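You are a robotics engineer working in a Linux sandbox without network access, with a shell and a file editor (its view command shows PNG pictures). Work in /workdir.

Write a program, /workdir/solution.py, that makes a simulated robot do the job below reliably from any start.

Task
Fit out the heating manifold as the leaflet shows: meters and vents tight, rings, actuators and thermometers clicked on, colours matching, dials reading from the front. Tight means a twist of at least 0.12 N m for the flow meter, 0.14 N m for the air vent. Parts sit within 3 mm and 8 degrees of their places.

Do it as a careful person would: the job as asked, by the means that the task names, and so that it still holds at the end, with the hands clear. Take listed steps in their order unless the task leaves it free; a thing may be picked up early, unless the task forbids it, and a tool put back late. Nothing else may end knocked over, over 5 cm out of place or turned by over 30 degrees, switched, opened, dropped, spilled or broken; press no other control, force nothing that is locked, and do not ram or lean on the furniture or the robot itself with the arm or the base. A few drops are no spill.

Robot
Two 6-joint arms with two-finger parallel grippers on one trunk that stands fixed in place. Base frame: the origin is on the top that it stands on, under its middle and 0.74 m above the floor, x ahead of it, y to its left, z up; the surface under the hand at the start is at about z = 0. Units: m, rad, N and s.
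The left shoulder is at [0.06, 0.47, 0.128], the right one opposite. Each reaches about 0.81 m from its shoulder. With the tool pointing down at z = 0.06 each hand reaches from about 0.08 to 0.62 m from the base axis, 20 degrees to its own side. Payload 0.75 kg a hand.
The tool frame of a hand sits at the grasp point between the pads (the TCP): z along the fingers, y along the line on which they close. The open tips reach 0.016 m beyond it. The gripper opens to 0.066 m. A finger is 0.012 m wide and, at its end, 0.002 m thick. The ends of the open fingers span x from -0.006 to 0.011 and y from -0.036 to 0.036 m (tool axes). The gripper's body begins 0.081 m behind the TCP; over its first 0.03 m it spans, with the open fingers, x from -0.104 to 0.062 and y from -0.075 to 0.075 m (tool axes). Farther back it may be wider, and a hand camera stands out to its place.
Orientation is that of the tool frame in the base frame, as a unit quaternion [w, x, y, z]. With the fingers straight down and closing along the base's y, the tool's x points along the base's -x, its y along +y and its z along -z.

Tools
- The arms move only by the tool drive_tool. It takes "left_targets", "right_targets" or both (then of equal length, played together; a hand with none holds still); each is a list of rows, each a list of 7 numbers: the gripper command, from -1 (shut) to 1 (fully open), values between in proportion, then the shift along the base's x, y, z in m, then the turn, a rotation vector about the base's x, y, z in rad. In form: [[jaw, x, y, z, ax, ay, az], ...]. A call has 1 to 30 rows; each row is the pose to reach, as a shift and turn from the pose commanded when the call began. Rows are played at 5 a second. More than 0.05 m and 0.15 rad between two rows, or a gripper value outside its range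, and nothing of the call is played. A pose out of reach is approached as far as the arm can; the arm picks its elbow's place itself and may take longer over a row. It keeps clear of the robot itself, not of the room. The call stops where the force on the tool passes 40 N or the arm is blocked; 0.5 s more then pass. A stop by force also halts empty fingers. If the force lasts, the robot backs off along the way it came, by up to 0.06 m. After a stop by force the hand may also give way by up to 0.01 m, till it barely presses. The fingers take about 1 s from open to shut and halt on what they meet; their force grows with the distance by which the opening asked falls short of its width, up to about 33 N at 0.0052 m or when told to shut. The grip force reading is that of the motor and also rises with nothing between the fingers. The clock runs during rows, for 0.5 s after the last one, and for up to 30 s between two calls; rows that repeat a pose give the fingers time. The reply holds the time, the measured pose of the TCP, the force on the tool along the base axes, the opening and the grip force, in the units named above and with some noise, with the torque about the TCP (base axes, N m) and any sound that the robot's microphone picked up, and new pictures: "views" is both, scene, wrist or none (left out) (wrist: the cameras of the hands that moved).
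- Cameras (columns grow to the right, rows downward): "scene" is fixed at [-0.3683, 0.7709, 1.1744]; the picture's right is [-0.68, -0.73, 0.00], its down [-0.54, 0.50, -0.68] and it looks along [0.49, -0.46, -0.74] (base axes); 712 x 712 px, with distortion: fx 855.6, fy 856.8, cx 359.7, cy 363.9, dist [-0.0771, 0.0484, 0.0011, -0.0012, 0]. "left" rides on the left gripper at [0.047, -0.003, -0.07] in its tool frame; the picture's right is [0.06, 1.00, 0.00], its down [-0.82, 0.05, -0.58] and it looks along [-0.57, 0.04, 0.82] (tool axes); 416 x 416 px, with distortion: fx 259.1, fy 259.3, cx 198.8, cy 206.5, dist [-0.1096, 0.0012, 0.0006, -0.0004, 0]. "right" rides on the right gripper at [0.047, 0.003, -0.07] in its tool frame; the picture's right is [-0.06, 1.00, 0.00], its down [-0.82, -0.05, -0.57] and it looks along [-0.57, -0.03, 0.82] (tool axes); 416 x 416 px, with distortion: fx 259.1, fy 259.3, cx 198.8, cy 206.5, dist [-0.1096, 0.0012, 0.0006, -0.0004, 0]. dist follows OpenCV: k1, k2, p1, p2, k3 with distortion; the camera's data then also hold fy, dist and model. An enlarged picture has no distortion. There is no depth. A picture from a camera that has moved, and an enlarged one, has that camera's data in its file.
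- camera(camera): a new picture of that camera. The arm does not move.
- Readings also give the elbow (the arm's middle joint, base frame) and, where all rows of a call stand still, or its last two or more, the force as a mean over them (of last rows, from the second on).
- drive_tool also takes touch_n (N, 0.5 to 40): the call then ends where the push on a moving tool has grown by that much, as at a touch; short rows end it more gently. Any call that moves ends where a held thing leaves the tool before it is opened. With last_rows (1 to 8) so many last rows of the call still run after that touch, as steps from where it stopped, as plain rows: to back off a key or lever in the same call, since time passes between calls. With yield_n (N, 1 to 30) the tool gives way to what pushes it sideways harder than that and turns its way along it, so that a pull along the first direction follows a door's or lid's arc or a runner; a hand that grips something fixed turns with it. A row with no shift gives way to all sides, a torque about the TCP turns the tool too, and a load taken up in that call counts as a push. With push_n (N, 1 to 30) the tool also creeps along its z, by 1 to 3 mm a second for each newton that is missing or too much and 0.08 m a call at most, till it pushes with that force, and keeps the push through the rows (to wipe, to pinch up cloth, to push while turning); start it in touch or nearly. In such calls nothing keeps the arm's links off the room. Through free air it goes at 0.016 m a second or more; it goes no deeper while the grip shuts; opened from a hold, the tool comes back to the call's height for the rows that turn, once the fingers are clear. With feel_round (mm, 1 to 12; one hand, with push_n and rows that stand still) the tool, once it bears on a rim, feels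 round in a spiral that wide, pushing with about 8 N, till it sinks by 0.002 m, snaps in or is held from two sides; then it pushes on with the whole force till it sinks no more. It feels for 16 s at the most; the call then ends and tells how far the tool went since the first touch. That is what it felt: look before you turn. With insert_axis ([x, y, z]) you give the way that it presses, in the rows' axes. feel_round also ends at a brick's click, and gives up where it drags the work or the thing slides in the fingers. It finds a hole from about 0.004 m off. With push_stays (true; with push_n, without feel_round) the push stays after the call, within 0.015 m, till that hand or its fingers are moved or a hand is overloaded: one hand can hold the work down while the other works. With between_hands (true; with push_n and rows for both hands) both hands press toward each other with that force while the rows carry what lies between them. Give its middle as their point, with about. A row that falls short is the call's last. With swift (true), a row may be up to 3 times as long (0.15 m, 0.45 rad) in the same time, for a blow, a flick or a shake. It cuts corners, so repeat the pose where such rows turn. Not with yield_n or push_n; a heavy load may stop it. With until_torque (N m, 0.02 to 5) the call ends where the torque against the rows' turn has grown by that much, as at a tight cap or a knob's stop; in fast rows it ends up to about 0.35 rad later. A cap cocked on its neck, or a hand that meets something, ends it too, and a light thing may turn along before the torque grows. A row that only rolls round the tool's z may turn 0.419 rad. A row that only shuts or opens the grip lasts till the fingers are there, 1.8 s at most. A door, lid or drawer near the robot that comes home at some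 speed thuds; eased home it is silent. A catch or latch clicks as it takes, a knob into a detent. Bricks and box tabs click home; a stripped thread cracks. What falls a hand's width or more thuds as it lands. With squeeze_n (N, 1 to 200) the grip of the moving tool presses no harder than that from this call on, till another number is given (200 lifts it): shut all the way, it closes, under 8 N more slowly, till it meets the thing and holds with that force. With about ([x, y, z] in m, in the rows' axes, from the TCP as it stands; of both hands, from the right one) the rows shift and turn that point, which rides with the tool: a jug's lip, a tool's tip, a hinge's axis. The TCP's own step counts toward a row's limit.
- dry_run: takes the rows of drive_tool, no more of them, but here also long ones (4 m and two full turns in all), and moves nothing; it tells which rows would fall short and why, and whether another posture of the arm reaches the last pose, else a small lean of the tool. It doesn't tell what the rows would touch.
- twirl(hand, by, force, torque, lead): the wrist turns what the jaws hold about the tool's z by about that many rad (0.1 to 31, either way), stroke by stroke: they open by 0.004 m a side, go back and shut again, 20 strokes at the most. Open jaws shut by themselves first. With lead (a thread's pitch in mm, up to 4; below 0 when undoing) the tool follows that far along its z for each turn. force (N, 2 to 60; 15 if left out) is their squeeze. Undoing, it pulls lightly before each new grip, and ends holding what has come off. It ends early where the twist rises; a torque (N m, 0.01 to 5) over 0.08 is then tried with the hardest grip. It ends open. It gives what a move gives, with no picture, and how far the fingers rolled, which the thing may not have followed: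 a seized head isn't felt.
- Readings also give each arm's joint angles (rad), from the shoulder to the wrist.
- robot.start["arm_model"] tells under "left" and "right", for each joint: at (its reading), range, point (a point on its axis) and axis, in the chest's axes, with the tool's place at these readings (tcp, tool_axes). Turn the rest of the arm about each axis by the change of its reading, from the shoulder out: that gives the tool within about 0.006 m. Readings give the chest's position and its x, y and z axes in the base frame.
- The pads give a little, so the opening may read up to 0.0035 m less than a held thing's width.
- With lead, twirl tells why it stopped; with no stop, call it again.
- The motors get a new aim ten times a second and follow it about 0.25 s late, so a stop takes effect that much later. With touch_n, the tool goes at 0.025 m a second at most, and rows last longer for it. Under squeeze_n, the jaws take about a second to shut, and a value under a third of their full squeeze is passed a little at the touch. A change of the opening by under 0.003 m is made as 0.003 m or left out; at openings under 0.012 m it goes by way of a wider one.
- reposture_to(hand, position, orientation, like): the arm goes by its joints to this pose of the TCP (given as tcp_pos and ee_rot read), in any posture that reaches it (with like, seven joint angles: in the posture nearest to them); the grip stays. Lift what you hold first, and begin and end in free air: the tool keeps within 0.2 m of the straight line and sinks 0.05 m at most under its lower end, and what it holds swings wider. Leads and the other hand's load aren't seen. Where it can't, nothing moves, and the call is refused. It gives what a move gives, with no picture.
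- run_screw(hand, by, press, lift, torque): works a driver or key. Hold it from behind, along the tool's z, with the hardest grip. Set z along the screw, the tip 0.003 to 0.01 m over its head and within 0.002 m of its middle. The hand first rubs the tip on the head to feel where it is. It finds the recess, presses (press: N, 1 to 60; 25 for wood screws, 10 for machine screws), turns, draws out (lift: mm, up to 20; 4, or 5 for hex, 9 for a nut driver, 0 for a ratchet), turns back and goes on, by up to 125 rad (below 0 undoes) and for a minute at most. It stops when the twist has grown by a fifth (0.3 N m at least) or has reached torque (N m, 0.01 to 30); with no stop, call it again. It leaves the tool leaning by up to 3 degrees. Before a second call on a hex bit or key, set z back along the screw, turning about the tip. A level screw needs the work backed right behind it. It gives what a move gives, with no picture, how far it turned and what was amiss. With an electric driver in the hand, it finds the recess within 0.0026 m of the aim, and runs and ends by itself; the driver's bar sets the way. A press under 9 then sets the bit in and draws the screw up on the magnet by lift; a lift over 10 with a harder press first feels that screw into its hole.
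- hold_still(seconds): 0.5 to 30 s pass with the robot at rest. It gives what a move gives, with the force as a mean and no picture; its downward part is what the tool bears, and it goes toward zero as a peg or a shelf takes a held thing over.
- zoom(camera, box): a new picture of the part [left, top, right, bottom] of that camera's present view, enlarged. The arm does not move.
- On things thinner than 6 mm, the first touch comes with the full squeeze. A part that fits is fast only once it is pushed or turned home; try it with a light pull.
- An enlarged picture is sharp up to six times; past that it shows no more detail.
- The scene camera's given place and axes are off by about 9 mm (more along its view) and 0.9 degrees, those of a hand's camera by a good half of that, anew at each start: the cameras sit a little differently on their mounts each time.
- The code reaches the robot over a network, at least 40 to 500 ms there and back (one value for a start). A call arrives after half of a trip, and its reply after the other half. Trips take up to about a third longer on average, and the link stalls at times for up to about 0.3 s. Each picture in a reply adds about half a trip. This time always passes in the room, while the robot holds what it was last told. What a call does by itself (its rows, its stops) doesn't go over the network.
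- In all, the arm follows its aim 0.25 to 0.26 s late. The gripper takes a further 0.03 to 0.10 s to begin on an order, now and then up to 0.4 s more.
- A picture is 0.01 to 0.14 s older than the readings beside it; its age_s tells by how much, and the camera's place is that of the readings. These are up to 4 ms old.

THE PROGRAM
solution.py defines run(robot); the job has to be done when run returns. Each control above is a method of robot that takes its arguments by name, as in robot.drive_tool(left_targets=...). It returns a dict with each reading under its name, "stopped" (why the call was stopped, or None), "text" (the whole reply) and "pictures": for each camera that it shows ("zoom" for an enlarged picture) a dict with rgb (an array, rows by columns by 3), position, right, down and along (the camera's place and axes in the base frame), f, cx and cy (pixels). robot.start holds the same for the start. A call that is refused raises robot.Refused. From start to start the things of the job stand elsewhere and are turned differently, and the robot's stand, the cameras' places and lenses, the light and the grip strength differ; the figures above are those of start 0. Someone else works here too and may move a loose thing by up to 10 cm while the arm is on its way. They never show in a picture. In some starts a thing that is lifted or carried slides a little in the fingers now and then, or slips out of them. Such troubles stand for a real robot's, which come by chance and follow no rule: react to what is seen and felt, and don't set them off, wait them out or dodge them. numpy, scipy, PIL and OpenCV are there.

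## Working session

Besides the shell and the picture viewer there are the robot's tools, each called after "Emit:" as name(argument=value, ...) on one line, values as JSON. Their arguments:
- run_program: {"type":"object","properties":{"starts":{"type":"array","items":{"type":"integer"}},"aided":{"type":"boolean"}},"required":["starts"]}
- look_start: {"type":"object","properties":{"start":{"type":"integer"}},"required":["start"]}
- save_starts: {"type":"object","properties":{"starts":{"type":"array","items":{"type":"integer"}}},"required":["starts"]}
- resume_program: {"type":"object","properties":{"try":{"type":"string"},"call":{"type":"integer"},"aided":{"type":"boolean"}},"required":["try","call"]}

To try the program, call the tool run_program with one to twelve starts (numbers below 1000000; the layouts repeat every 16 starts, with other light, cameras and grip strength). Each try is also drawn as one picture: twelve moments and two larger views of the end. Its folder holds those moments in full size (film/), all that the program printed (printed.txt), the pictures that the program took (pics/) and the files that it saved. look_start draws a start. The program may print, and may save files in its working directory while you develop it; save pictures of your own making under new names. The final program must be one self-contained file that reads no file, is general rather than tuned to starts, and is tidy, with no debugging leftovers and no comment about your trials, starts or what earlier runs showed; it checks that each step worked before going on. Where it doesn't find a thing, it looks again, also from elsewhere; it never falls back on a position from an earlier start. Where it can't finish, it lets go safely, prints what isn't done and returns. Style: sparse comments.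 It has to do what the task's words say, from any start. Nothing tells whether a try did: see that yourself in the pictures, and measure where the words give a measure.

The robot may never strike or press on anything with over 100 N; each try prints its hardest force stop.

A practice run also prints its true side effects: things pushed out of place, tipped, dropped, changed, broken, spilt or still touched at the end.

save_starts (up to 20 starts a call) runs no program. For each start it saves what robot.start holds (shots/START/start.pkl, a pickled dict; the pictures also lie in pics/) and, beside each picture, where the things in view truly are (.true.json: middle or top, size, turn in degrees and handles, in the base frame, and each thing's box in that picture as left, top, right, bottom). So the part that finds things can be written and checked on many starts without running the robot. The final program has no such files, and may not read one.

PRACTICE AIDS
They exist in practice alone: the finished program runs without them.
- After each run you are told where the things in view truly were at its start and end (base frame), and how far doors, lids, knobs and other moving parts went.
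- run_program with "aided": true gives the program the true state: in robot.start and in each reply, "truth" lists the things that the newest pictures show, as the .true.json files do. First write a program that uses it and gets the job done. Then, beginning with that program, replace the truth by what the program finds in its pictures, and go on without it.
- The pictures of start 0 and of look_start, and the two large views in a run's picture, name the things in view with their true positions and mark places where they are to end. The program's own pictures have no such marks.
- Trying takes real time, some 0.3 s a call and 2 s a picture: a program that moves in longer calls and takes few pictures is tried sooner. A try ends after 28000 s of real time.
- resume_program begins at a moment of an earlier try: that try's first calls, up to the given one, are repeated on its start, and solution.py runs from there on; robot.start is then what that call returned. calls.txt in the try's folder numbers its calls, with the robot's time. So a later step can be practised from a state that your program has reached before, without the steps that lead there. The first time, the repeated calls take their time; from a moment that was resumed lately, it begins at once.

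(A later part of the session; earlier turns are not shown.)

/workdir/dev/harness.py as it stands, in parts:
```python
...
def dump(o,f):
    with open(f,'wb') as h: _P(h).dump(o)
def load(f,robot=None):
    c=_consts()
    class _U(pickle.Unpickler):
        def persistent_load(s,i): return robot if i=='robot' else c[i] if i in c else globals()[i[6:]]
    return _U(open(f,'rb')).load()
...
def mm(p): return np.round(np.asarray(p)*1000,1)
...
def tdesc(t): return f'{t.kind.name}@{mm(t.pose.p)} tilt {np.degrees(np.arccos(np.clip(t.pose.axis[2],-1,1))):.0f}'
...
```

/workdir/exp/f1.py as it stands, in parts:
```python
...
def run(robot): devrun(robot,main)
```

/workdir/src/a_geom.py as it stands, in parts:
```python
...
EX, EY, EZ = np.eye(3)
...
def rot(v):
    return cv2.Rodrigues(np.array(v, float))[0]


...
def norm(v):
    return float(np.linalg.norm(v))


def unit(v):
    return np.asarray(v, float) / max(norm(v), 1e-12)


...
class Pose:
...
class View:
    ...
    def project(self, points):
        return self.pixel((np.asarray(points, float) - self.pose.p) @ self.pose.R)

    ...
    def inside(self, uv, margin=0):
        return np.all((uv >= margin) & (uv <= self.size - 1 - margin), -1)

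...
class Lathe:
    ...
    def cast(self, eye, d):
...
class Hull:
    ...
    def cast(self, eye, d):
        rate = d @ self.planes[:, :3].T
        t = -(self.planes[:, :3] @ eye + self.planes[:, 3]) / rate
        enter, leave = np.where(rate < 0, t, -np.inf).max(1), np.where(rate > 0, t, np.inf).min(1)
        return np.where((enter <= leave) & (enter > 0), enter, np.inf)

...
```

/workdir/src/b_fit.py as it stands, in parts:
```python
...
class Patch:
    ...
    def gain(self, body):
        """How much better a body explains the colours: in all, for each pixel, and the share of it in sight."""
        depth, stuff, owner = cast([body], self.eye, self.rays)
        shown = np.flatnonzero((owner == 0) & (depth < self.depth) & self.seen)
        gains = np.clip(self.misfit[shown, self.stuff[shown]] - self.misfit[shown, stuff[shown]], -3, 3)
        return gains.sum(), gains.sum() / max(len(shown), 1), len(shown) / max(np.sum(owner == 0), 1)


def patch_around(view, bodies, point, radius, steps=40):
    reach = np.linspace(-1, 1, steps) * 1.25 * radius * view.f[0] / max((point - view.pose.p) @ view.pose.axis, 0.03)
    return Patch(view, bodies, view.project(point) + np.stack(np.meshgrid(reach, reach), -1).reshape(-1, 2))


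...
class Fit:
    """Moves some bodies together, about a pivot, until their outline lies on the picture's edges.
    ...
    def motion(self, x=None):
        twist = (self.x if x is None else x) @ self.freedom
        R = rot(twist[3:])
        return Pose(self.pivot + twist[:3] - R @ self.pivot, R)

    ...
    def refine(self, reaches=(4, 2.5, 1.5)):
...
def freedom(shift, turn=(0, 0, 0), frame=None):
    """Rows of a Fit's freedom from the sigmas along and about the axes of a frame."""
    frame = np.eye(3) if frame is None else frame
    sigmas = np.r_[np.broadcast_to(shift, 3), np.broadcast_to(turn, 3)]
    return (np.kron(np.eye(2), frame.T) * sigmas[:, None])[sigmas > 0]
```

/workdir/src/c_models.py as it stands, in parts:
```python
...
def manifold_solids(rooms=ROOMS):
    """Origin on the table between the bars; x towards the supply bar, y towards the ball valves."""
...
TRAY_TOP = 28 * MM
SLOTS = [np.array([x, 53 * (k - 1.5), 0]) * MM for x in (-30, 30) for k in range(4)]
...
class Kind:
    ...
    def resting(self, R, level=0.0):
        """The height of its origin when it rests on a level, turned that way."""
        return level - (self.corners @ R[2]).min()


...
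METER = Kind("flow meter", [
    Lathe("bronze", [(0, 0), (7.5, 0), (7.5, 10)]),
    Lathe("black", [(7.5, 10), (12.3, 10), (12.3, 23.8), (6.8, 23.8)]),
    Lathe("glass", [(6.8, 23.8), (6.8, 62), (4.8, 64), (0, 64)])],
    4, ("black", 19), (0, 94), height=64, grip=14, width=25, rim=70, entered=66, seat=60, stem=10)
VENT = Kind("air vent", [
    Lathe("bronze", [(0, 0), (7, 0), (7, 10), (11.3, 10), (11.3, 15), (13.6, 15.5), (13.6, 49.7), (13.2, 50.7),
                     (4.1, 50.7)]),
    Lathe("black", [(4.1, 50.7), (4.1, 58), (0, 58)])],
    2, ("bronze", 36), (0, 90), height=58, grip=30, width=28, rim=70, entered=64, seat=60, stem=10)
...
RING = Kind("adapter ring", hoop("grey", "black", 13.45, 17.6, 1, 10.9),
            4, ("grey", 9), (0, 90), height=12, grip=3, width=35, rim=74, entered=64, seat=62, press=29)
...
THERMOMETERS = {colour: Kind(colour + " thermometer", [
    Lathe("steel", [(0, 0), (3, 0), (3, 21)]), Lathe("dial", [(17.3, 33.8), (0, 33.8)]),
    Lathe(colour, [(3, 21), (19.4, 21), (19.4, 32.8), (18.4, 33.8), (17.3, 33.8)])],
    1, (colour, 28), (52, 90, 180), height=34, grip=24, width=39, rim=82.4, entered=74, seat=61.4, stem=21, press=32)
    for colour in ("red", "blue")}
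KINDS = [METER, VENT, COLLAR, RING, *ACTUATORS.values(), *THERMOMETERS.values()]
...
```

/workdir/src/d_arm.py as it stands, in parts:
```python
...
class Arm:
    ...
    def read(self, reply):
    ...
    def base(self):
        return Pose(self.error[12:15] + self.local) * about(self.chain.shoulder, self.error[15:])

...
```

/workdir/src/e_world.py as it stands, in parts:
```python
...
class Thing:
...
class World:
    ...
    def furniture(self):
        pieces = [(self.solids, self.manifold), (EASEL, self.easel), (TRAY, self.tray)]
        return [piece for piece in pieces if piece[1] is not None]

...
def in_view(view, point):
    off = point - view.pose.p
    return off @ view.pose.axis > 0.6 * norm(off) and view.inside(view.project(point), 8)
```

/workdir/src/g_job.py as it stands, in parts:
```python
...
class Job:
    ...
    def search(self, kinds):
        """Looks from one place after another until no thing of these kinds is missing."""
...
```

```bash
cd /workdir; cat build.py dev/harness.py dev/common.py dev/show.py dev/data.py dev/u3.py exp/f1.py dev/devutil.py dev/sheet.py
```

```text
#!/usr/bin/env python
"""build.py [exp/foo.py] : dev build;  build.py --final : plain concatenation"""
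import sys,glob
src=''.join(open(f).read() for f in sorted(glob.glob('/workdir/src/[a-z]_*.py')))
if '--final' not in sys.argv:
    src+='\n\n'+open('/workdir/dev/sheet.py').read().split("if __name__")[0]+open('/workdir/dev/devutil.py').read()+'\n'+open('/workdir/dev/harness.py').read()
    for f in sys.argv[1:]: src+='\n\n'+open(f).read()
compile(src,'solution.py','exec')
open('/workdir/solution.py','w').write(src); print(len(src.splitlines()),'lines')
import os, sys, io, traceback, functools
class Rec:
    """Records every call; keeps pictures as png."""
    def __init__(s,robot,n0=0):
        s._r=robot; s.start=robot.start; s.Refused=robot.Refused; s.n=n0; s.calls=[]; s.t=robot.start.get('t',0); s.truth=robot.start.get('truth'); s.npic=0
    def __getattr__(s,name):
        if name.startswith('_'): raise AttributeError(name)
        def call(**kw):
            s.n+=1
            try: r=getattr(s._r,name)(**kw)
            except s.Refused as e:
                s.calls.append((s.n,name,kw,('refused',str(e)))); log('REFUSED',name,e); raise
            s.t=r.get('t',s.t)
            if r.get('truth'): s.truth=r['truth']
            s.calls.append((s.n,name,kw,{k:v for k,v in r.items() if k not in('pictures','arm_model')})); s.last=r
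            for p in (r.get('pictures') or {}).values(): p['call']=s.n; s.npic+=1
            if r.get('stopped'): log('STOPPED:',r['stopped'])
            if r.get('heard'): log('HEARD',r['heard'])
            return r
        return call
REC=None; LOG=[]; T0=time.time(); LOGF=None
def log(*a):
    line=(f'[{REC.n} {REC.t:.0f}s] ' if REC else '')+' '.join(str(x) for x in a)
    if LOGF: LOGF.write(line+'\n'); LOGF.flush()
    else: print(line)
def pack(r):
    r=dict(r)
    if r.get('pictures'):
        r['pictures']={k:{**p,'rgb':cv2.imencode('.png',np.asarray(p['rgb']),[cv2.IMWRITE_PNG_COMPRESSION,1])[1]} for k,p in r['pictures'].items()}
    return r
def unpack(r):
    r=dict(r)
    if r.get('pictures'): r['pictures']={k:{**p,'rgb':cv2.imdecode(p['rgb'],1)} for k,p in r['pictures'].items()}
    return r
def _consts():
    c={'kind:'+k.name:k for k in KINDS}
    c.update({n:globals()[n] for n in ('TRAY','EASEL','TRUNK','ARM_BASE')}); c.update({f'finger{s}':f for s,f in FINGERS.items()}); return c
class _P(pickle.Pickler):
    def __init__(s,h): super().__init__(h); s.ids={id(v):k for k,v in _consts().items()}
    def persistent_id(s,o):
        if isinstance(o,Rec) or type(o).__name__=='Replay': return 'robot'
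        if isinstance(o,type) and globals().get(o.__name__) is o: return 'class:'+o.__name__
        return s.ids.get(id(o))
def dump(o,f):
    with open(f,'wb') as h: _P(h).dump(o)
def load(f,robot=None):
    c=_consts()
    class _U(pickle.Unpickler):
        def persistent_load(s,i): return robot if i=='robot' else c[i] if i in c else globals()[i[6:]]
    return _U(open(f,'rb')).load()
def _vget(s):
    d={k:v for k,v in s.__dict__.items() if k not in('image','tones','rgb','blocked')}
    d['png']=cv2.imencode('.png',s.rgb,[cv2.IMWRITE_PNG_COMPRESSION,3])[1]; return d
def _vset(s,d):
    s.__dict__.update(d)
    if 'png' in d:
        s.rgb=cv2.imdecode(s.__dict__.pop('png'),1); s.image=s.rgb.astype(np.float32); s.blocked=np.zeros(s.rgb.shape[:2],bool)
        s.tones=balanced(features(cv2.GaussianBlur(s.image,(0,0),0.8)))
View.__getstate__=_vget; View.__setstate__=_vset
_vinit=View.__init__
def _v2(s,p): _vinit(s,p); s.call=p.get('call',0)
View.__init__=_v2
def P6(d): return np.round(d*U,1)
def mm(p): return np.round(np.asarray(p)*1000,1)
def wrapm(cls,name,before=None,after=None):
    f=getattr(cls,name) if isinstance(cls,type) else cls[name]
    @functools.wraps(f)
    def g(*a,**k):
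        if before: before(*a,**k)
        t=time.process_time(); r=f(*a,**k); CPU[name]=CPU.get(name,0)+time.process_time()-t
        if after: after(r,*a,**k)
        return r
    setattr(cls,name,g) if isinstance(cls,type) else cls.__setitem__(name,g)
CPU={}
def tdesc(t): return f'{t.kind.name}@{mm(t.pose.p)} tilt {np.degrees(np.arccos(np.clip(t.pose.axis[2],-1,1))):.0f}'
def hdesc(a,p): return f'{a.name[0].upper()} {mm(p.p)} yaw {np.degrees(p.yaw-np.pi)%360:.0f} tilt {np.degrees(np.arccos(np.clip(-p.axis[2],-1,1))):.0f} q {a.joints_for(p)[0].round(2)}'
def instrument():
    os.makedirs('v',exist_ok=True)
    def ck(job,site,*a):
        dump(job,f'ck_{REC.n}.pkl'); log('=====',site.name,f'real {time.time()-T0:.0f}')
    wrapm(Job,'fit',ck,lambda r,job,site: log('done' if site.done else 'NOT DONE',site.name))
    def step(job,f,*a):
        if f.__name__ in('fetch','deliver','fasten'): dump(job,f'ck_{REC.n}.pkl'); log('--',f.__name__)
    wrapm(Job,'attempt',step)
    wrapm(Job,'recover',lambda job,arm: log('MISHAP',sys.exc_info()[1] or LAST[0],'w',mm(arm.width),hdesc(arm,arm.pose)))
    LAST=[None]; mi=Mishap.__init__
    def m2(s,*a): mi(s,*a); LAST[0]=a
    Mishap.__init__=m2
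    wrapm(Job,'choose',None,lambda r,*a: log('choose',tdesc(r[0]),hdesc(r[1],r[2])))
    wrapm(Job,'search',lambda job,kinds: log('search',[(k.name,job.world.missing(k)) for k in kinds if job.world.missing(k)]),
          lambda r,job,kinds: log('searched, missing',[(k.name,job.world.missing(k)) for k in kinds if job.world.missing(k)]))
    S={}
    def s0(w,view,hand):
        S['t']=list(w.things); dump((w,view,hand),f'v/{view.call}.pkl')
    def s1(r,w,view,hand):
        for t in S['t']:
            if t not in w.things: log('   lost',tdesc(t),'view',view.call)
        for t in w.things:
            if t not in S['t']: log('   found',tdesc(t),'view',view.call,f'range {t.range:.2f}')
    wrapm(World,'survey',s0,s1); wrapm(World,'guesses'); wrapm(globals(),'route'); wrapm(globals(),'lookout'); wrapm(Arm,'way')
    wrapm(World,'find_furniture',None,lambda r,w,v: (log('furniture',r,[(mm(p.p)[:2],round(p.yaw,2)) for _,p in w.furniture()]),dump(v,'v/scene.pkl')))
    wrapm(World,'read_dial',None,lambda r,*a: log('   dial',r if r is None else round(np.degrees(r),1)))
    wrapm(World,'check_site',lambda w,view,site,hand: dump((w,view,hand,w.sites.index(site)),f'v/{view.call}s.pkl'),lambda r,w,v,site,hand: log('   site',r,site.thing and mm(site.thing.pose.p[2]),FITS[-1]))
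    def sg0(a,view,*x,**k): S['cam']=a.camera_model(view.q)[0]
    def sg1(r,a,view,*x,**k):
        if r or len(a.sightings)<9: log('   sight',r,FITS[-1],'cam change',P6(view.pose.minus(S['cam'])),'local',mm(a.local))
    wrapm(Arm,'sight',sg0,sg1)
    FITS=[]
    wrapm(Fit,'refine',None,lambda r,f,*a,**k: FITS.append(f'{f.count}/{f.share:.2f}') or FITS.__delitem__(slice(0,-5)))
    def h0(job,a,view): S['hold']=a.hold; dump((job.world,view,a),f'v/{view.call}h.pkl')
    wrapm(Job,'check_hold',h0,lambda r,job,a,view: log('   hold',FITS[-2:],'change',P6(a.hold.minus(S['hold'])),'slant',round(np.degrees(slant(a.hold)),1),'w',mm(a.width)))
    def st0(a,*x,**k): S['n']=REC.n
    wrapm(Arm,'settle',st0,lambda r,a,goal,tol,*x: log('   settle',mm(r),'of',mm(tol),'in',REC.n-S['n']))
    def b1(r,a,goal,force=0,**k):
        log('   bear',force,'miss',mm(a.pose.p-goal.p),'F',a.force,('origin z %.1f'%((a.pose*a.hold).p[2]*1000)) if a.held else '')
    wrapm(Arm,'bear',None,b1)
    wrapm(Arm,'feel',None,lambda r,a: log('   feel origin',mm((a.pose*a.hold).p)))
    wrapm(Arm,'roll',None,lambda r,a,to: log('   roll',round(to,1),'twist',round(-a.torque@a.reading.axis,2),'z',mm(a.pose.p[2]),'F',a.force) if a.jaw<-.99 else None)
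    wrapm(Arm,'grip',None,lambda r,a,o,**k: log('   shut',mm(a.width)) if o==0 else None)
    wrapm(Job,'set_down',lambda job,a,goal: log('   set down',mm(goal.p),hdesc(a,goal*a.hold.inv())))
    wrapm(Job,'insert',lambda job,a,site,goal: log('   insert',mm(goal.p),hdesc(a,goal*a.hold.inv())))
def devrun(robot,main,ck=None):
    global REC,LOGF
    REC=Rec(robot,int(ck.split('_')[-1][:-4]) if ck else 0); LOGF=open('log.txt','w'); instrument()
    try: main(load(ck,REC) if ck else Job(REC))
    except Exception: traceback.print_exc(file=sys.stdout); traceback.print_exc(file=LOGF)
    finally:
        pickle.dump((pack(robot.start),REC.calls),open('calls.pkl','wb'))
        log('cpu',{k:round(v) for k,v in CPU.items()})
        print(f'calls {REC.n} pics {REC.npic} sim {REC.t:.0f}s real {time.time()-T0:.0f}s cpu {time.process_time():.0f}s')
import sys,pickle,json,glob,time; sys.path.insert(0,'/workdir/dev')
for _f in sorted(glob.glob('/workdir/src/[a-y]_*.py')): exec(compile(open(_f).read(),_f,'exec'))
from sheet import sheet
exec(open('/workdir/dev/devutil.py').read())
def loadpic(base):
    p=json.load(open(base+'.json')); p['rgb']=cv2.imread(base+'.png')[:,:,::-1].copy(); return p
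exec(open('/workdir/dev/harness.py').read())
def loadcalls(run):
    st,calls=pickle.load(open(f'/workdir/runs/{run}/calls.pkl','rb')); return unpack(st),calls
"""show.py RUN call[,call...] [cols size]: views with the believed things drawn in"""
exec(open('/workdir/dev/common.py').read())
def overlay(w,v,hand,scale=1.5):
    im=cv2.resize(v.rgb,None,fx=scale,fy=scale,interpolation=cv2.INTER_CUBIC)
    B=w.bodies()+hand; n=len(w.furniture())
    if len(w.things):
        o=Outline(v,B,range(n,n+len(w.things)),3)
        for p in v.project(o.points): cv2.circle(im,tuple(np.round(((p+0.5)*scale-0.5)*16).astype(int).tolist()),10,(0,255,0),-1,cv2.LINE_AA,4)
    return im
if __name__=='__main__':
    d=glob.glob(f'/workdir/runs/{sys.argv[1]}*')[0]; ims=[]; ns=sys.argv[2].split(',')
    for n in ns:
        w,v,hand=load(f'{d}/v/{n}.pkl')[:3]
        if isinstance(hand,Arm): hand=hand.fingers()
        if n.isdigit(): w.survey(v,hand)
        ims.append(overlay(w,v,hand))
    sheet(ims,'/workdir/v/a.png',int(sys.argv[3]) if len(sys.argv)>3 else 3,int(sys.argv[4]) if len(sys.argv)>4 else 520,ns)
exec(open('/workdir/dev/common.py').read())
NAME={k.name:k for k in KINDS}; NAME['valve adapter ring']=RING
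def truth(run):
    """true things in the run's world frame"""
    k=int(run.split('start')[1])%16
    job=load(sorted(glob.glob(f'{run}/ck_*.pkl'),key=lambda f:int(f.split('_')[-1][:-4]))[0]); w=job.world
    T={}
    for f in glob.glob(f'/workdir/shots/{k}/pics/*.true.json'):
        for t in json.load(open(f))['things']:
            if t['name'] not in('air vent','flow meter'): T[(t['name'],tuple(t['centre']))]=t
    out=[]
    for (n,c),t in T.items():
        kind=NAME[n]; a=job.arms[0 if c[1]>0 else 1]; p=a.base()(c); p[2]=c[2]
        near=[x for x in w.things if x.kind.width==kind.width and x.kind.height==kind.height and norm((x.middle-p)[:2])<0.012 and x.upright==(t['tilt']<30)]
        th=Thing(kind,near[0].pose) if near else Thing(kind,Pose(p-EZ*c[2])) if t['tilt']<30 else None
        if th is None: th=Thing(kind,Pose(p-EX*0.026,rot(EY*np.pi/2))); th.vague=True
        else: th.vague=not near
        out.append(th)
    for kind,slot in zip([THERMOMETERS["blue"], THERMOMETERS["red"], VENT, VENT] + [METER] * 4,SLOTS):
        th=Thing(kind,w.tray*Pose(slot+EZ*(TRAY_TOP-kind.stem))); th.vague=False; out.append(th)
    return job,out
def views(run):
    for f in sorted(glob.glob(f'{run}/v/[0-9]*.pkl'),key=lambda f:int(re.findall(r'\d+',f)[-1])):
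        if f[-5].isdigit(): yield load(f)
exec(open('/workdir/dev/data.py').read())
S={}
for run in sorted(glob.glob('/workdir/runs/020*')):
    job,T=truth(run); w=job.world; T=[t for t in T if not t.vague]
    print(run[-8:],len(T))
    for _,v,hand in views(run):
        for t in T:
            if norm(t.middle-v.pose.p)<.42 and in_view(v,t.middle):
                uv=v.project(t.middle); r=int(t.kind.radius*260/((t.middle-v.pose.p)@v.pose.axis))+2
                g=np.stack(np.meshgrid(np.arange(-r,r),np.arange(-r,r)),-1)+np.round(uv).astype(int)
                d,st,ow=cast([t.body]+w.furniture()+[x.body for x in T if x is not t]+hand,v.pose.p,v.rays(g.reshape(-1,2)))
                for s in np.unique(st[ow==0]):
                    m=ndimage.binary_erosion(((st==s)&(ow==0)).reshape(g.shape[:2]))&v.inside(g)
                    if m.sum()>3:
                        x=v.tones[g[m][:,1],g[m][:,0]]; S.setdefault((STUFF[s],t.kind.name.split()[-1]),[]).append(x[np.random.permutation(len(x))[:25]])
for (s,n),x in sorted(S.items()):
    x=np.concatenate(x); lo,m,hi=np.percentile(x,[7,50,93],0); c=(lo+hi)/2
    L=c[0]+(2*c[1]+c[2])/3; rgb=np.exp([L,L-c[1],L-c[1]-c[2]])-10
    print(f'{s:7}{n:12}{len(x):6} centre',rgb.round(),'feat',c.round(2),'sd',((hi-lo)/2.95).round(2),'| model',MEAN[STUFF.index(s)].round(2),SPREAD[STUFF.index(s)])
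def main(job):
    job.prepare(); w=job.world
    log('things',[tdesc(t) for t in w.things])
    for t in list(w.things):
        if t in w.things and t.kind.name in ('lock collar','yellow actuator','red thermometer') or t.kind is RING and t.pose.p[0]<0.2:
            if t.kind is COLLAR and min(norm((t.pose.p-a.shoulder)[:2]) for a in job.arms)>0.2 and t.pose.p[0]<0.4: continue
            site=[s for s in w.sites if s.kind is t.kind][0]; p=Plan(w,job.arms,t,site,0)
            c,a,g=p.best(t,p.onto_site)
            if not a: c,a,g=p.best(t,p.onto_table)
            log('plan',tdesc(t),c,a and hdesc(a,g))
            if a and job.attempt(job.travel,a,job.hover(g,t),t.kind.width+2*PLAY): job.look(a); log('   now',t in w.present,tdesc(t),'miss',P6(a.pose.minus(job.hover(g,t))))
    job.park(job.active); dump(job,f'ck_{REC.n}.pkl')
def run(robot): devrun(robot,main)
import pickle, time
np.set_printoptions(suppress=True,linewidth=170,precision=3)
U=np.array([1e3,1e3,1e3,57.3,57.3,57.3])
def drawfit(f,scale=2,im=None):
    v=f.view
    if im is None: im=cv2.resize(v.rgb,None,fx=scale,fy=scale,interpolation=cv2.INTER_CUBIC)
    if not hasattr(f,'edges'): return im
    for p,h in zip(v.project(f.motion()(f.edges.rest)),f.hits):
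        cv2.circle(im,tuple(np.round(((p+0.5)*scale-0.5)*16).astype(int).tolist()),14,(0,255,0) if h else (255,0,255),-1,cv2.LINE_AA,4)
    return im
def darkmask(v): v.blocked=ndimage.binary_dilation(ndimage.binary_opening(v.rgb.max(2)<55,iterations=5),iterations=3)
def readpose(st,h):
    q=st[h+'_ee_rot']; return Pose(st[h+'_tcp_pos'],Rotation.from_quat(list(q[1:])+[q[0]]).as_matrix())
import cv2,numpy as np,pickle,sys
def sheet(ims,out,cols=4,size=416,labels=None):
    o=[]
    for k,i in enumerate(ims):
        i=np.ascontiguousarray(i[:,:,::-1])
        if i.shape[0]!=size or i.shape[1]!=size:
            s=size/max(i.shape[:2]); j=cv2.resize(i,None,fx=s,fy=s,interpolation=cv2.INTER_AREA if s<1 else cv2.INTER_CUBIC)
            i=np.zeros((size,size,3),np.uint8); i[:j.shape[0],:j.shape[1]]=j[:size,:size]
        cv2.putText(i,str(labels[k] if labels else k),(3,14),0,0.5,(0,255,255),1); o.append(i)
    o+=[o[0]*0]*(-len(o)%cols)
    cv2.imwrite(out,np.vstack([np.hstack(o[k:k+cols]) for k in range(0,len(o),cols)]))
if __name__=='__main__':
    log=pickle.load(open(sys.argv[1]+'/log.pkl','rb'))
    idx=list(eval(sys.argv[2])) if len(sys.argv)>2 else range(len(log))
    sheet([log[i]['pic']['rgb'] for i in idx],'v/a.png',int(sys.argv[3]) if len(sys.argv)>3 else 4,int(sys.argv[4]) if len(sys.argv)>4 else 416,[f"{i} {log[i]['tag']}" for i in idx])
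```

```bash
cd /workdir; nproc; free -g; ls runs/020_start6/v | tr '\n' ' '; echo; head -70 runs/020_start6/log.txt | cut -c1-170
```

```text
2
               total        used        free      shared  buff/cache   available
Mem:               3           0           3           0           0           3
Swap:              0           0           0
101.pkl 104.pkl 108.pkl 11.pkl 111.pkl 115.pkl 118.pkl 120.pkl 123.pkl 126.pkl 130.pkl 133.pkl 136.pkl 14.pkl 140.pkl 142.pkl 145.pkl 148.pkl 151.pkl 154.pkl 157.pkl 160.pkl 163.pkl 165.pkl 168.pkl 17.pkl 171.pkl 20.pkl 22.pkl 25.pkl 29.pkl 31.pkl 34.pkl 37.pkl 40.pkl 43.pkl 46.pkl 49.pkl 53.pkl 57.pkl 61.pkl 63.pkl 66.pkl 68.pkl 71.pkl 74.pkl 78.pkl 8.pkl 82.pkl 86.pkl 89.pkl 91.pkl 94.pkl 97.pkl 99.pkl scene.pkl 
[5 8s] furniture True [(array([244.7, 218.8]), -0.0), (array([413.4, 283.1]), -0.17), (array([233.2, 563.4]), 0.14)]
[8 21s]    sight False 130/0.50 cam change [0. 0. 0. 0. 0. 0.] local [0. 0. 0.]
[8 21s]    sight True 580/0.79 cam change [-32.    3.1   0.7   1.9  -1.7  -0.3] local [0. 0. 0.]
[11 25s]    sight False 100/0.38 cam change [0. 0. 0. 0. 0. 0.] local [0. 0. 0.]
[11 25s]    sight True 477/0.79 cam change [ 6.5 -0.7  0.6  0.   0.1  0. ] local [0. 0. 0.]
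[14 29s]    sight True 236/0.83 cam change [-0.8  0.7 -0.8 -0.   0.1  0.2] local [0. 0. 0.]
[17 34s]    sight True 668/0.81 cam change [-0.6 -0.9 -0.6  0.  -0.1 -0. ] local [0. 0. 0.]
[20 38s]    sight True 237/0.80 cam change [ 0.   0.2  0.  -0.1 -0.1  0. ] local [0. 0. 0.]
[22 42s]    sight True 438/0.95 cam change [-0.   0.8 -0.1 -0.1 -0.1 -0. ] local [0. 0. 0.]
[25 46s]    sight True 682/0.84 cam change [ 0.1 -0.3 -0.   0.   0.  -0. ] local [0. 0. 0.]
[29 57s]    sight False 121/0.44 cam change [0. 0. 0. 0. 0. 0.] local [0. 0. 0.]
[29 57s]    sight True 723/0.86 cam change [-13.   -2.5  -7.7   0.5  -1.8  -0.5] local [0. 0. 0.]
[31 61s]    sight False 112/0.41 cam change [0. 0. 0. 0. 0. 0.] local [0. 0. 0.]
[31 61s]    sight True 872/0.91 cam change [-0.6  3.6 -1.   0.3 -0.3 -0. ] local [0. 0. 0.]
[34 64s]    sight True 656/0.77 cam change [ 1.7 -0.2  0.6 -0.1  0.2 -0.1] local [0. 0. 0.]
[37 69s]    sight True 801/0.83 cam change [ 0.2 -0.9  0.8 -0.  -0.1  0.1] local [0. 0. 0.]
[40 73s]    sight True 736/0.82 cam change [ 0.   0.5 -0.1 -0.1  0.1  0. ] local [0. 0. 0.]
[43 77s]    sight True 753/0.81 cam change [ 0.3  0.2  0.1 -0.   0.   0. ] local [0. 0. 0.]
[46 82s]    sight True 670/0.79 cam change [ 0.  -0.1  0.   0.   0.  -0. ] local [0. 0. 0.]
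[46 82s]    found adapter ring@[176.5 -26.   -1. ] tilt 0 view 8 range 0.37
[46 82s]    found adapter ring@[99.2 19.8 -1. ] tilt 0 view 8 range 0.37
[46 82s]    found adapter ring@[228.  -82.8  -1. ] tilt 0 view 8 range 0.38
[46 82s]    found orange actuator@[  72.  -158.9   -0. ] tilt 0 view 11 range 0.35
[46 82s]    found adapter ring@[ 151.7 -129.9   -1. ] tilt 0 view 11 range 0.34
[46 82s]    found orange actuator@[ 184.  -184.3   21. ] tilt 90 view 14 range 0.36
[46 82s]    found purple actuator@[ 384.2 -104.     0. ] tilt 0 view 22 range 0.40
[46 82s]    found flow meter@[273.9 489.2  18. ] tilt 0 view 29 range 0.37
[46 82s]    found flow meter@[266.7 542.1  18. ] tilt 0 view 29 range 0.38
[46 82s]    found red thermometer@[210.  476.5   7. ] tilt 0 view 29 range 0.36
[46 82s]    lost red thermometer@[210.  476.5   7. ] tilt 0 view 31
[46 82s]    found red thermometer@[207.  532.2   7. ] tilt 0 view 31 range 0.41
[46 82s]    found blue thermometer@[214.6 479.9   7. ] tilt 0 view 31 range 0.38
[46 82s]    found lock collar@[390.4 530.4  12.2] tilt 90 view 34 range 0.43
[46 82s] search [('flow meter', 2), ('air vent', 2), ('lock collar', 3), ('yellow actuator', 1), ('green actuator', 1)]
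[49 104s]    sight True 499/0.83 cam change [ 0.2 -0.3 -0.1  0.1  0.  -0. ] local [0. 0. 0.]
[49 104s]    found flow meter@[258.5 595.   18. ] tilt 0 view 49 range 0.34
[49 104s]    found air vent@[199.2 586.   18. ] tilt 0 view 49 range 0.33
[49 104s]    found air vent@[191.4 638.4  18. ] tilt 0 view 49 range 0.37
[53 114s]    sight True 531/0.72 cam change [-0.7 -0.2  0.3  0.1 -0.1  0. ] local [0. 0. 0.]
[53 114s]    lost air vent@[199.2 586.   18. ] tilt 0 view 53
[53 114s]    found lock collar@[101.8 593.9  -0.7] tilt 0 view 53 range 0.27
[53 114s]    found lock collar@[414.8 637.5  -0.7] tilt 0 view 53 range 0.32
[57 125s]    sight True 268/0.97 cam change [ 0.3 -0.2  0.1  0.   0.   0. ] local [0. 0. 0.]
[57 125s]    lost air vent@[191.4 638.4  18. ] tilt 0 view 57
[57 125s]    lost lock collar@[101.8 593.9  -0.7] tilt 0 view 57
[57 125s]    found lock collar@[102.4 594.1  12.2] tilt 90 view 57 range 0.31
[61 136s]    sight True 1050/0.90 cam change [ 0.  -0.  -0.1  0.   0.   0. ] local [0. 0. 0.]
[63 142s]    sight True 385/0.91 cam change [ 0.1  0.  -0.  -0.   0.  -0. ] local [0. 0. 0.]
[66 149s]    sight True 850/0.80 cam change [ 0.  0. -0. -0.  0.  0.] local [0. 0. 0.]
[68 156s]    sight True 124/0.75 cam change [ 0.1 -0.1  0.  -0.  -0.   0. ] local [0. 0. 0.]
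[68 156s]    lost lock collar@[102.4 594.1  12.2] tilt 90 view 68
[68 156s]    found air vent@[198.9 585.5  18. ] tilt 0 view 68 range 0.21
[68 156s]    found air vent@[191.1 638.2  18. ] tilt 0 view 68 range 0.23
[68 156s]    found lock collar@[101.6 594.2  -0.7] tilt 0 view 68 range 0.27
[71 163s]    lost air vent@[191.1 638.2  18. ] tilt 0 view 71
[74 169s]    sight True 439/0.94 cam change [ 0.  -0.1 -0.1  0.   0.  -0. ] local [0. 0. 0.]
[74 169s]    lost flow meter@[273.9 489.3  17.9] tilt 0 view 74
[74 169s]    lost flow meter@[266.1 542.   18. ] tilt 0 view 74
[74 169s]    lost flow meter@[258.4 594.6  17.9] tilt 0 view 74
[74 169s]    lost air vent@[199.  585.4  18.1] tilt 0 view 74
[74 169s]    found adapter ring@[248.7 328.3  74.4] tilt 84 view 74 range 0.19
[78 183s]    sight True 630/0.88 cam change [-0.2  0.   0.   0.  -0.  -0. ] local [0. 0. 0.]
[78 183s]    lost adapter ring@[248.7 328.3  74.4] tilt 84 view 78
[82 196s]    sight True 101/0.97 cam change [-0. -0.  0.  0.  0. -0.] local [0. 0. 0.]
[82 196s]    found flow meter@[273.9 489.3  18. ] tilt 0 view 82 range 0.20
[82 196s]    found flow meter@[266.1 541.9  17.9] tilt 0 view 82 range 0.20
[82 196s]    found flow meter@[258.4 594.2  18. ] tilt 0 view 82 range 0.21
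[82 196s]    found flow meter@[250.6 647.1  17.9] tilt 0 view 82 range 0.24
[82 196s]    found air vent@[199.  585.4  18. ] tilt 0 view 82 range 0.22
[86 209s]    sight True 764/0.84 cam change [-0.1  0.  -0.  -0.  -0.  -0. ] local [0. 0. 0.]
```

View /workdir/start0/pics/000_scene.png

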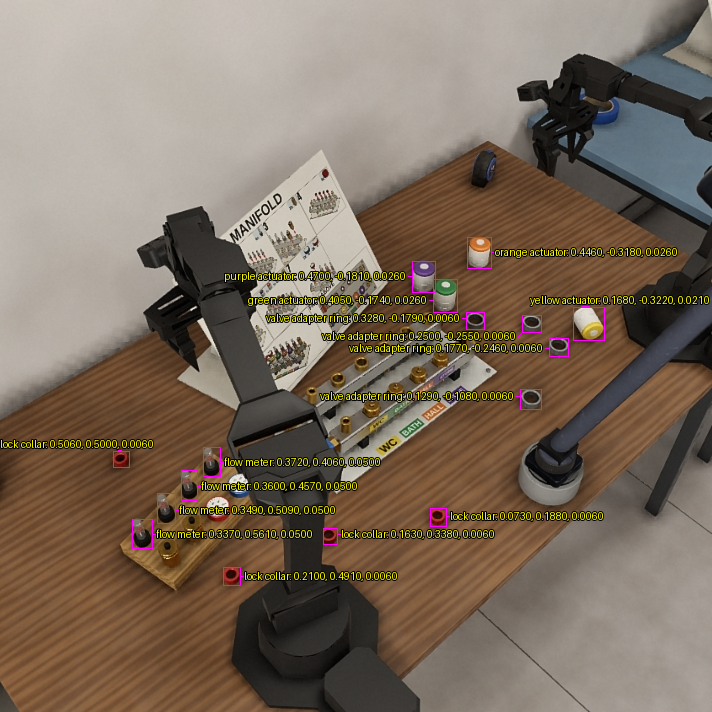

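```bash
cd /workdir; python dev/show.py 020_start6 11,14,53,57,71,74 3 560
```

```text
(no output)
```

View /workdir/v/a.png

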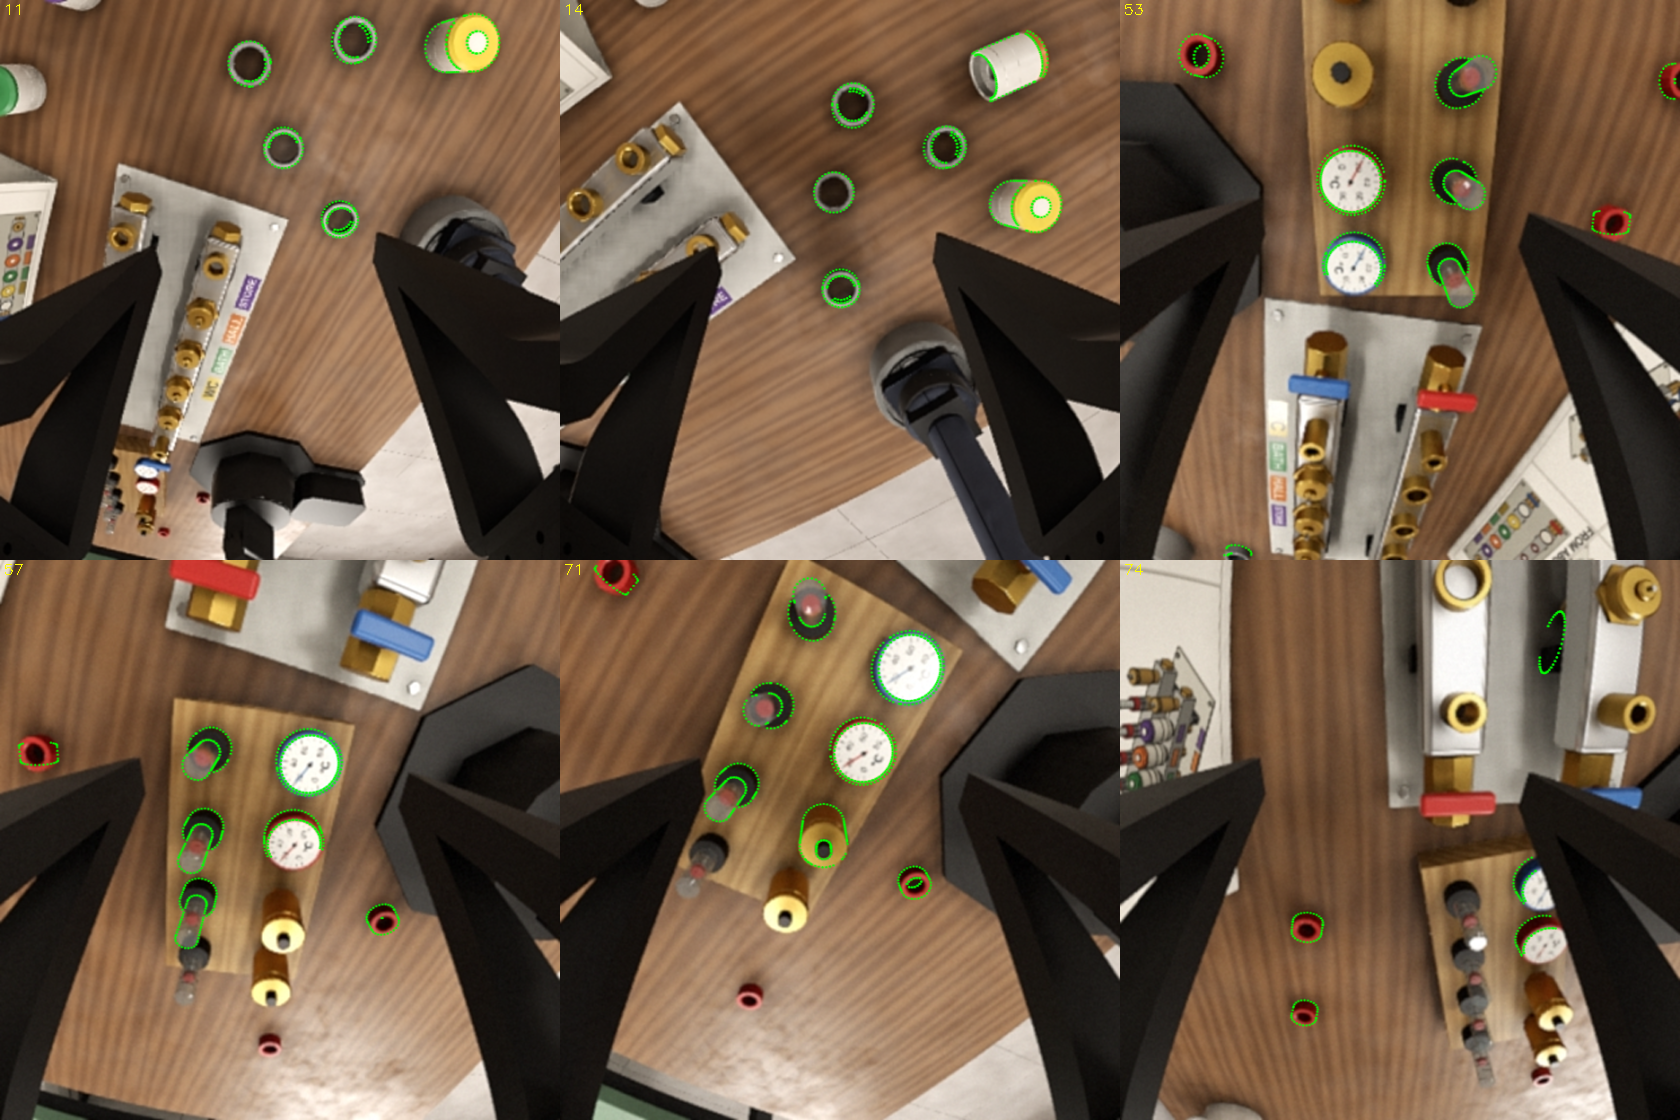

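```bash
cd /workdir; python - <<'E'
import json,glob
for k in (0,6,1):
    T={}
    for f in glob.glob(f'shots/{k}/pics/*.true.json'):
        j=json.load(open(f))
        for t in j['things']:
            if 'actuator' in t['name'] and t['tilt']>30: T[t['name']]=t
    print(k,[x for x in j if x!='things'],T)
E
cat runs/020_start6/printed.txt | head; ls runs/020_start6 runs/020_start6/pics | head -40; du -sh runs; df -h /workdir | tail -1
```

```text
0 ['time_s'] {'yellow actuator': {'name': 'yellow actuator', 'centre': [0.168, -0.322, 0.021], 'size': [0.042, 0.042, 0.052], 'yaw': -29.0, 'tilt': 90, 'foot_top_z': [0.0, 0.042]}}
6 ['time_s'] {'orange actuator': {'name': 'orange actuator', 'centre': [0.199, -0.213, 0.021], 'size': [0.042, 0.042, 0.052], 'yaw': 81.0, 'tilt': 90, 'foot_top_z': [0.0, 0.042]}}
1 ['time_s'] {'green actuator': {'name': 'green actuator', 'centre': [0.38, -0.289, 0.021], 'size': [0.042, 0.042, 0.052], 'yaw': -179.0, 'tilt': 90, 'foot_top_z': [0.0, 0.042]}}
calls 172 pics 100 sim 436s real 463s cpu 116s
runs/020_start6:
calls.pkl
calls.txt
ck_172.pkl
film
film.png
log.txt
pics
printed.txt
solution.py
v

runs/020_start6/pics:
000_left.json
000_left.png
000_right.json
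000_right.png
000_scene.json
000_scene.png
006_scene.json
006_scene.png
009_right.json
009_right.png
010_right.json
010_right.png
012_right.json
012_right.png
013_right.json
013_right.png
016_right.json
016_right.png
017_right.json
017_right.png
020_right.json
020_right.png
021_right.json
021_right.png
023_right.json
023_right.png
024_right.json
979M	runs
/dev/vda        252G  2.5G   79G   4% /
```

```bash
cd /workdir; cat > dev/data.py <<'E'
exec(open('/workdir/dev/common.py').read())
NAME={k.name:k for k in KINDS}; NAME['valve adapter ring']=RING
def num(f): return int(re.findall(r'\d+',f)[-1])
def views(run,upto=1e9):
    for f in sorted(glob.glob(f'{run}/v/[0-9]*.pkl'),key=num):
        if f[-5].isdigit() and num(f)<=upto: yield load(f)
def truth(run):
    """true things in the run's world frame, and the views before anything is moved"""
    k=int(run.split('start')[1])%16; ck=sorted(glob.glob(f'{run}/ck_*.pkl'),key=num)[0]
    job=load(ck); w=job.world; w.solids=manifold_solids(); V=[(v,h) for _,v,h in views(run,num(ck))]
    if os.path.exists(f'{run}/truth.pkl'): return job,load(f'{run}/truth.pkl'),V
    T={}
    for f in glob.glob(f'/workdir/shots/{k}/pics/*.true.json'):
        for t in json.load(open(f))['things']:
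            if t['name'] not in('air vent','flow meter') and 'therm' not in t['name']: T[(t['name'],tuple(t['centre']))]=t
    out=[]
    for (n,c),t in T.items():
        kind=NAME[n]; a=job.arms[0 if c[1]>0 else 1]; p=a.base()(c); p[2]=c[2]
        Rs=[np.eye(3)] if t['tilt']<30 else [rot(EZ*(np.radians(t['yaw'])+j*np.pi/2))@rot(EY*np.pi/2) for j in range(4)]
        vs=sorted([(v,h) for v,h in V if in_view(v,p) and v.inside(v.project(p),25) and cast(h+w.furniture(),v.pose.p,unit(p-v.pose.p)[None])[0][0]>1],key=lambda x:norm(x[0].pose.p-p))[:3]
        best=(-1,Pose(p-Rs[0][:,2]*kind.height/2,Rs[0]))
        for R in Rs:
            pose=Pose(p-R[:,2]*kind.height/2,R); pose.p[2]=kind.resting(R)
            for v,h in vs:
                f=Fit(v,[(kind.solids,pose)]+w.furniture()+h,[0],p,freedom([.006,.006,.0002],[0,0,.05*(len(Rs)>1)]),2.5).search((7,4),800).refine()
                q=f.motion()*pose; g=patch_around(v,w.furniture()+h,p,kind.radius+.006).gain((kind.solids,q))[1]
                s=f.count*f.share**2*(1+max(g,0))
                if s>best[0]: best=(s,q)
        th=Thing(kind,best[1]); th.vague=best[0]<15; out.append(th); print(tdesc(th),round(best[0]),mm(th.middle-p))
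    for kind,slot in zip([THERMOMETERS["blue"], THERMOMETERS["red"], VENT, VENT] + [METER] * 4,SLOTS):
        th=Thing(kind,w.tray*Pose(slot+EZ*(TRAY_TOP-kind.stem))); th.vague=False; out.append(th)
    dump(out,f'{run}/truth.pkl')
    return job,out,V
RUNS=sorted(glob.glob('/workdir/runs/019*')+glob.glob('/workdir/runs/020*'))
if __name__=='__main__' and sys.argv[0].endswith('data.py'):
    for r in RUNS: print(r,len(truth(r)[1]))
E
time python dev/data.py | cut -c1-120
```

```text
lock collar@[233.7 476.1  -0.7] tilt 0 173 [-9.4 -2.1 -0.7]
lock collar@[530.2 480.7  -0.7] tilt 0 85 [-8.8 -5.4 -0.7]
lock collar@[ 93.1 173.1  -0.7] tilt 0 245 [-11.7  -2.7  -0.7]
lock collar@[183.9 322.9  -0.7] tilt 0 264 [-11.6  -2.5  -0.7]
adapter ring@[ 144.7 -123.2   -1. ] tilt 0 183 [ 6.5 -1.2 -1. ]
yellow actuator@[ 203.5 -349.9   21. ] tilt 90 676 [ 4.4 -1.   0. ]
adapter ring@[ 191.3 -262.1   -1. ] tilt 0 352 [ 5.6 -1.9 -1. ]
green actuator@[ 420.4 -192.3    0. ] tilt 0 599 [ 6.4 -3.2  0. ]
adapter ring@[ 343.8 -196.8   -1. ] tilt 0 356 [ 6.8 -3.  -1. ]
orange actuator@[ 459.4 -337.7    0.1] tilt 0 588 [ 5.  -4.5  0.1]
adapter ring@[ 264.4 -272.    -1. ] tilt 0 267 [ 5.7 -2.5 -1. ]
purple actuator@[ 485.6 -200.5    0. ] tilt 0 385 [ 6.6 -4.2  0. ]
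/workdir/runs/019_start0 20
lock collar@[182.7 210.2  -0.7] tilt 0 194 [-0.8 -0.8 -0.7]
lock collar@[125.6 -59.2  -0.7] tilt 0 281 [ 3.4 -2.3 -0.7]
lock collar@[161.5 448.5  -0.7] tilt 0 14 [-0.3  0.6 -0.7]
lock collar@[139.5 354.2  -0.7] tilt 0 55 [-1.   0.5 -0.7]
adapter ring@[ 150.2 -191.4   -0.6] tilt 0 651 [ 3.  -1.7 -0.6]
yellow actuator@[ 112.6 -314.5    0.4] tilt 0 772 [ 3.6 -1.6  0.4]
adapter ring@[ 207.6 -327.1   -1. ] tilt 0 413 [ 3.4 -2.8 -1. ]
green actuator@[ 339.8 -307.1   21. ] tilt 90 647 [ 3.8 -2.4 -0. ]
adapter ring@[ 295.5 -288.    -1. ] tilt 0 337 [ 3.6 -2.3 -1. ]
orange actuator@[ 211.9 -445.5    0. ] tilt 0 174 [ 2.9 -2.3  0. ]
adapter ring@[ 295.2 -347.5   -1. ] tilt 0 338 [ 3.8 -2.9 -1. ]
purple actuator@[ 321.2 -424.9    0. ] tilt 0 511 [ 4.4 -3.6  0. ]
/workdir/runs/020_start1 20
lock collar@[158.  258.6  -0.7] tilt 0 169 [ 4.4  3.9 -0.7]
lock collar@[602.6 356.9  -0.7] tilt 0 7 [ 6.7  1.5 -0.7]
lock collar@[463.7 552.4  -0.7] tilt 0 23 [ 3.2  4.6 -0.7]
lock collar@[158.2 -57.5  -0.7] tilt 0 257 [ 2.1  3.2 -0.7]
adapter ring@[ 200.3 -210.6   -0.1] tilt 0 1160 [ 3.5  4.2 -0.1]
yellow actuator@[ 135.9 -250.4   -0. ] tilt 0 356 [ 3.   3.4 -0. ]
adapter ring@[ 240.4 -303.4   -1. ] tilt 0 397 [ 3.9  2.5 -1. ]
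green actuator@[ 405.1 -199.8   21. ] tilt 90 461 [3.4 5.9 0. ]
adapter ring@[ 304.4 -205.    -1. ] tilt 0 267 [ 3.6  4.1 -1. ]
orange actuator@[ 269.  -393.1   -0. ] tilt 0 122 [ 4.5  4.  -0. ]
adapter ring@[ 339.8 -283.2   -1. ] tilt 0 406 [ 4.2  4.  -1. ]
purple actuator@[ 400.4 -341.6    0. ] tilt 0 555 [4.8 3.8 0. ]
/workdir/runs/020_start11 20
lock collar@[253.8 413.9  -0.7] tilt 0 48 [ 5.4  1.7 -0.7]
lock collar@[132.3 174.6  -0.7] tilt 0 241 [ 1.   2.  -0.7]
lock collar@[459.7 124.9  -0.7] tilt 0 300 [ 1.9 -0.5 -0.7]
lock collar@[104.5 326.   -0.7] tilt 0 41 [ 4.2  3.  -0.7]
adapter ring@[ 127.  -273.    -0.6] tilt 0 890 [ 1.3 -0.8 -0.6]
yellow actuator@[ 125.3 -348.6   21. ] tilt 90 167 [ 0.5 -2.3  0. ]
adapter ring@[ 222.8 -349.2   -1. ] tilt 0 295 [-0.2 -3.2 -1. ]
green actuator@[ 368.2 -288.8   -0. ] tilt 0 525 [ 0.5 -5.6 -0. ]
adapter ring@[ 302.2 -310.8   -1. ] tilt 0 337 [ 0.8 -4.2 -1. ]
orange actuator@[ 310.1 -492.5   21. ] tilt 90 144 [-1.9 -5.9  0. ]
adapter ring@[ 228.9 -276.5   -1. ] tilt 0 446 [ 2.3 -2.4 -1. ]
purple actuator@[ 405.7 -402.6    0. ] tilt 0 275 [-1. -7.  0.]
/workdir/runs/020_start14 20
lock collar@[263.6 388.4  -0.7] tilt 0 57 [-0.5  0.3 -0.7]
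lock collar@[261.2 284.2  -0.7] tilt 0 268 [ 0.5 -1.  -0.7]
lock collar@[197.6 259.1  -0.7] tilt 0 228 [-0.3 -0.7 -0.7]
lock collar@[189.4 548.3  -0.7] tilt 0 39 [ 0.2  0.6 -0.7]
adapter ring@[ 181.9 -202.5   -0.3] tilt 0 587 [ 0.1  3.3 -0.3]
yellow actuator@[ 133.2 -285.4    0. ] tilt 0 208 [-0.3 -0.7  0. ]
adapter ring@[ 279.6 -334.5   -1. ] tilt 0 74 [ 0.2 -0.5 -1. ]
green actuator@[ 404.6 -197.8   21. ] tilt 90 470 [-0.6  3.3 -0. ]
adapter ring@[ 272.9 -196.7   -1. ] tilt 0 346 [ 0.2  2.4 -1. ]
orange actuator@[ 390.2 -369.7   21. ] tilt 90 124 [ 1.7  1.1 -0. ]
adapter ring@[ 308.9 -262.1   -1. ] tilt 0 185 [ 0.3  2.  -1. ]
purple actuator@[ 397.8 -276.5    0. ] tilt 0 333 [1.2 2.8 0. ]
/workdir/runs/020_start2 20
lock collar@[394.8 529.3  -0.7] tilt 0 255 [ 1.3  2.2 -0.7]
lock collar@[413.5 637.2  -0.7] tilt 0 207 [ 1.7  3.2 -0.7]
lock collar@[102.  594.6  -0.7] tilt 0 407 [ 1.3  3.7 -0.7]
lock collar@[147.  784.4  -0.7] tilt 0 16 [ 1.7  3.7 -0.7]
adapter ring@[99.2 19.8 -1. ] tilt 0 178 [ 2.4  1.9 -1. ]
yellow actuator@[  72.6 -159.    -0. ] tilt 0 462 [ 7.7 -0.9 -0. ]
adapter ring@[ 153.3 -129.1   -0.2] tilt 0 833 [ 9.4 -0.2 -0.2]
green actuator@[423.2  -5.5   0. ] tilt 0 481 [ 9.7 -1.1  0. ]
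adapter ring@[177.3 -25.7  -0.3] tilt 0 1188 [ 9.7 -0.8 -0.3]
orange actuator@[ 184.8 -183.6   21.1] tilt 90 442 [ 9.  -0.5  0.1]
adapter ring@[229.1 -82.3  -0.8] tilt 0 596 [10.3 -1.5 -0.8]
purple actuator@[ 384.2 -104.     0. ] tilt 0 477 [ 9.5 -1.6  0. ]
/workdir/runs/020_start6 20
lock collar@[ 34.2 237.1  -0.7] tilt 0 56 [ 0.6 -0.9 -0.7]
lock collar@[283.3 202.4  -0.7] tilt 0 238 [ 1.5 -3.5 -0.7]
lock collar@[169.4 129.6  -0.7] tilt 0 257 [-0.1 -2.4 -0.7]
lock collar@[209.2 447.4  -0.7] tilt 0 32 [ 2.3 -1.  -0.7]
adapter ring@[ 181.5 -276.1   -0.5] tilt 0 839 [-0.8  1.1 -0.5]
yellow actuator@[ 146.7 -344.2    0. ] tilt 0 326 [-2.7 -2.9  0. ]
adapter ring@[ 247.1 -307.7   -0.9] tilt 0 454 [ 0.8  0.6 -0.9]
green actuator@[ 375.2 -293.6   -0. ] tilt 0 527 [-1.2  0.7 -0. ]
adapter ring@[ 312.7 -271.8   -1. ] tilt 0 284 [-0.6  0.5 -1. ]
orange actuator@[ 321.3 -465.    21. ] tilt 90 110 [-0.4  0.5 -0. ]
adapter ring@[ 317.  -370.8   -1. ] tilt 0 88 [-1.3 -3.5 -1. ]
purple actuator@[ 402.1 -412.1   -0. ] tilt 0 324 [-0.2  0.2 -0. ]
/workdir/runs/020_start9 20
real	0m16.400s
user	0m15.697s
sys	0m0.860s
```

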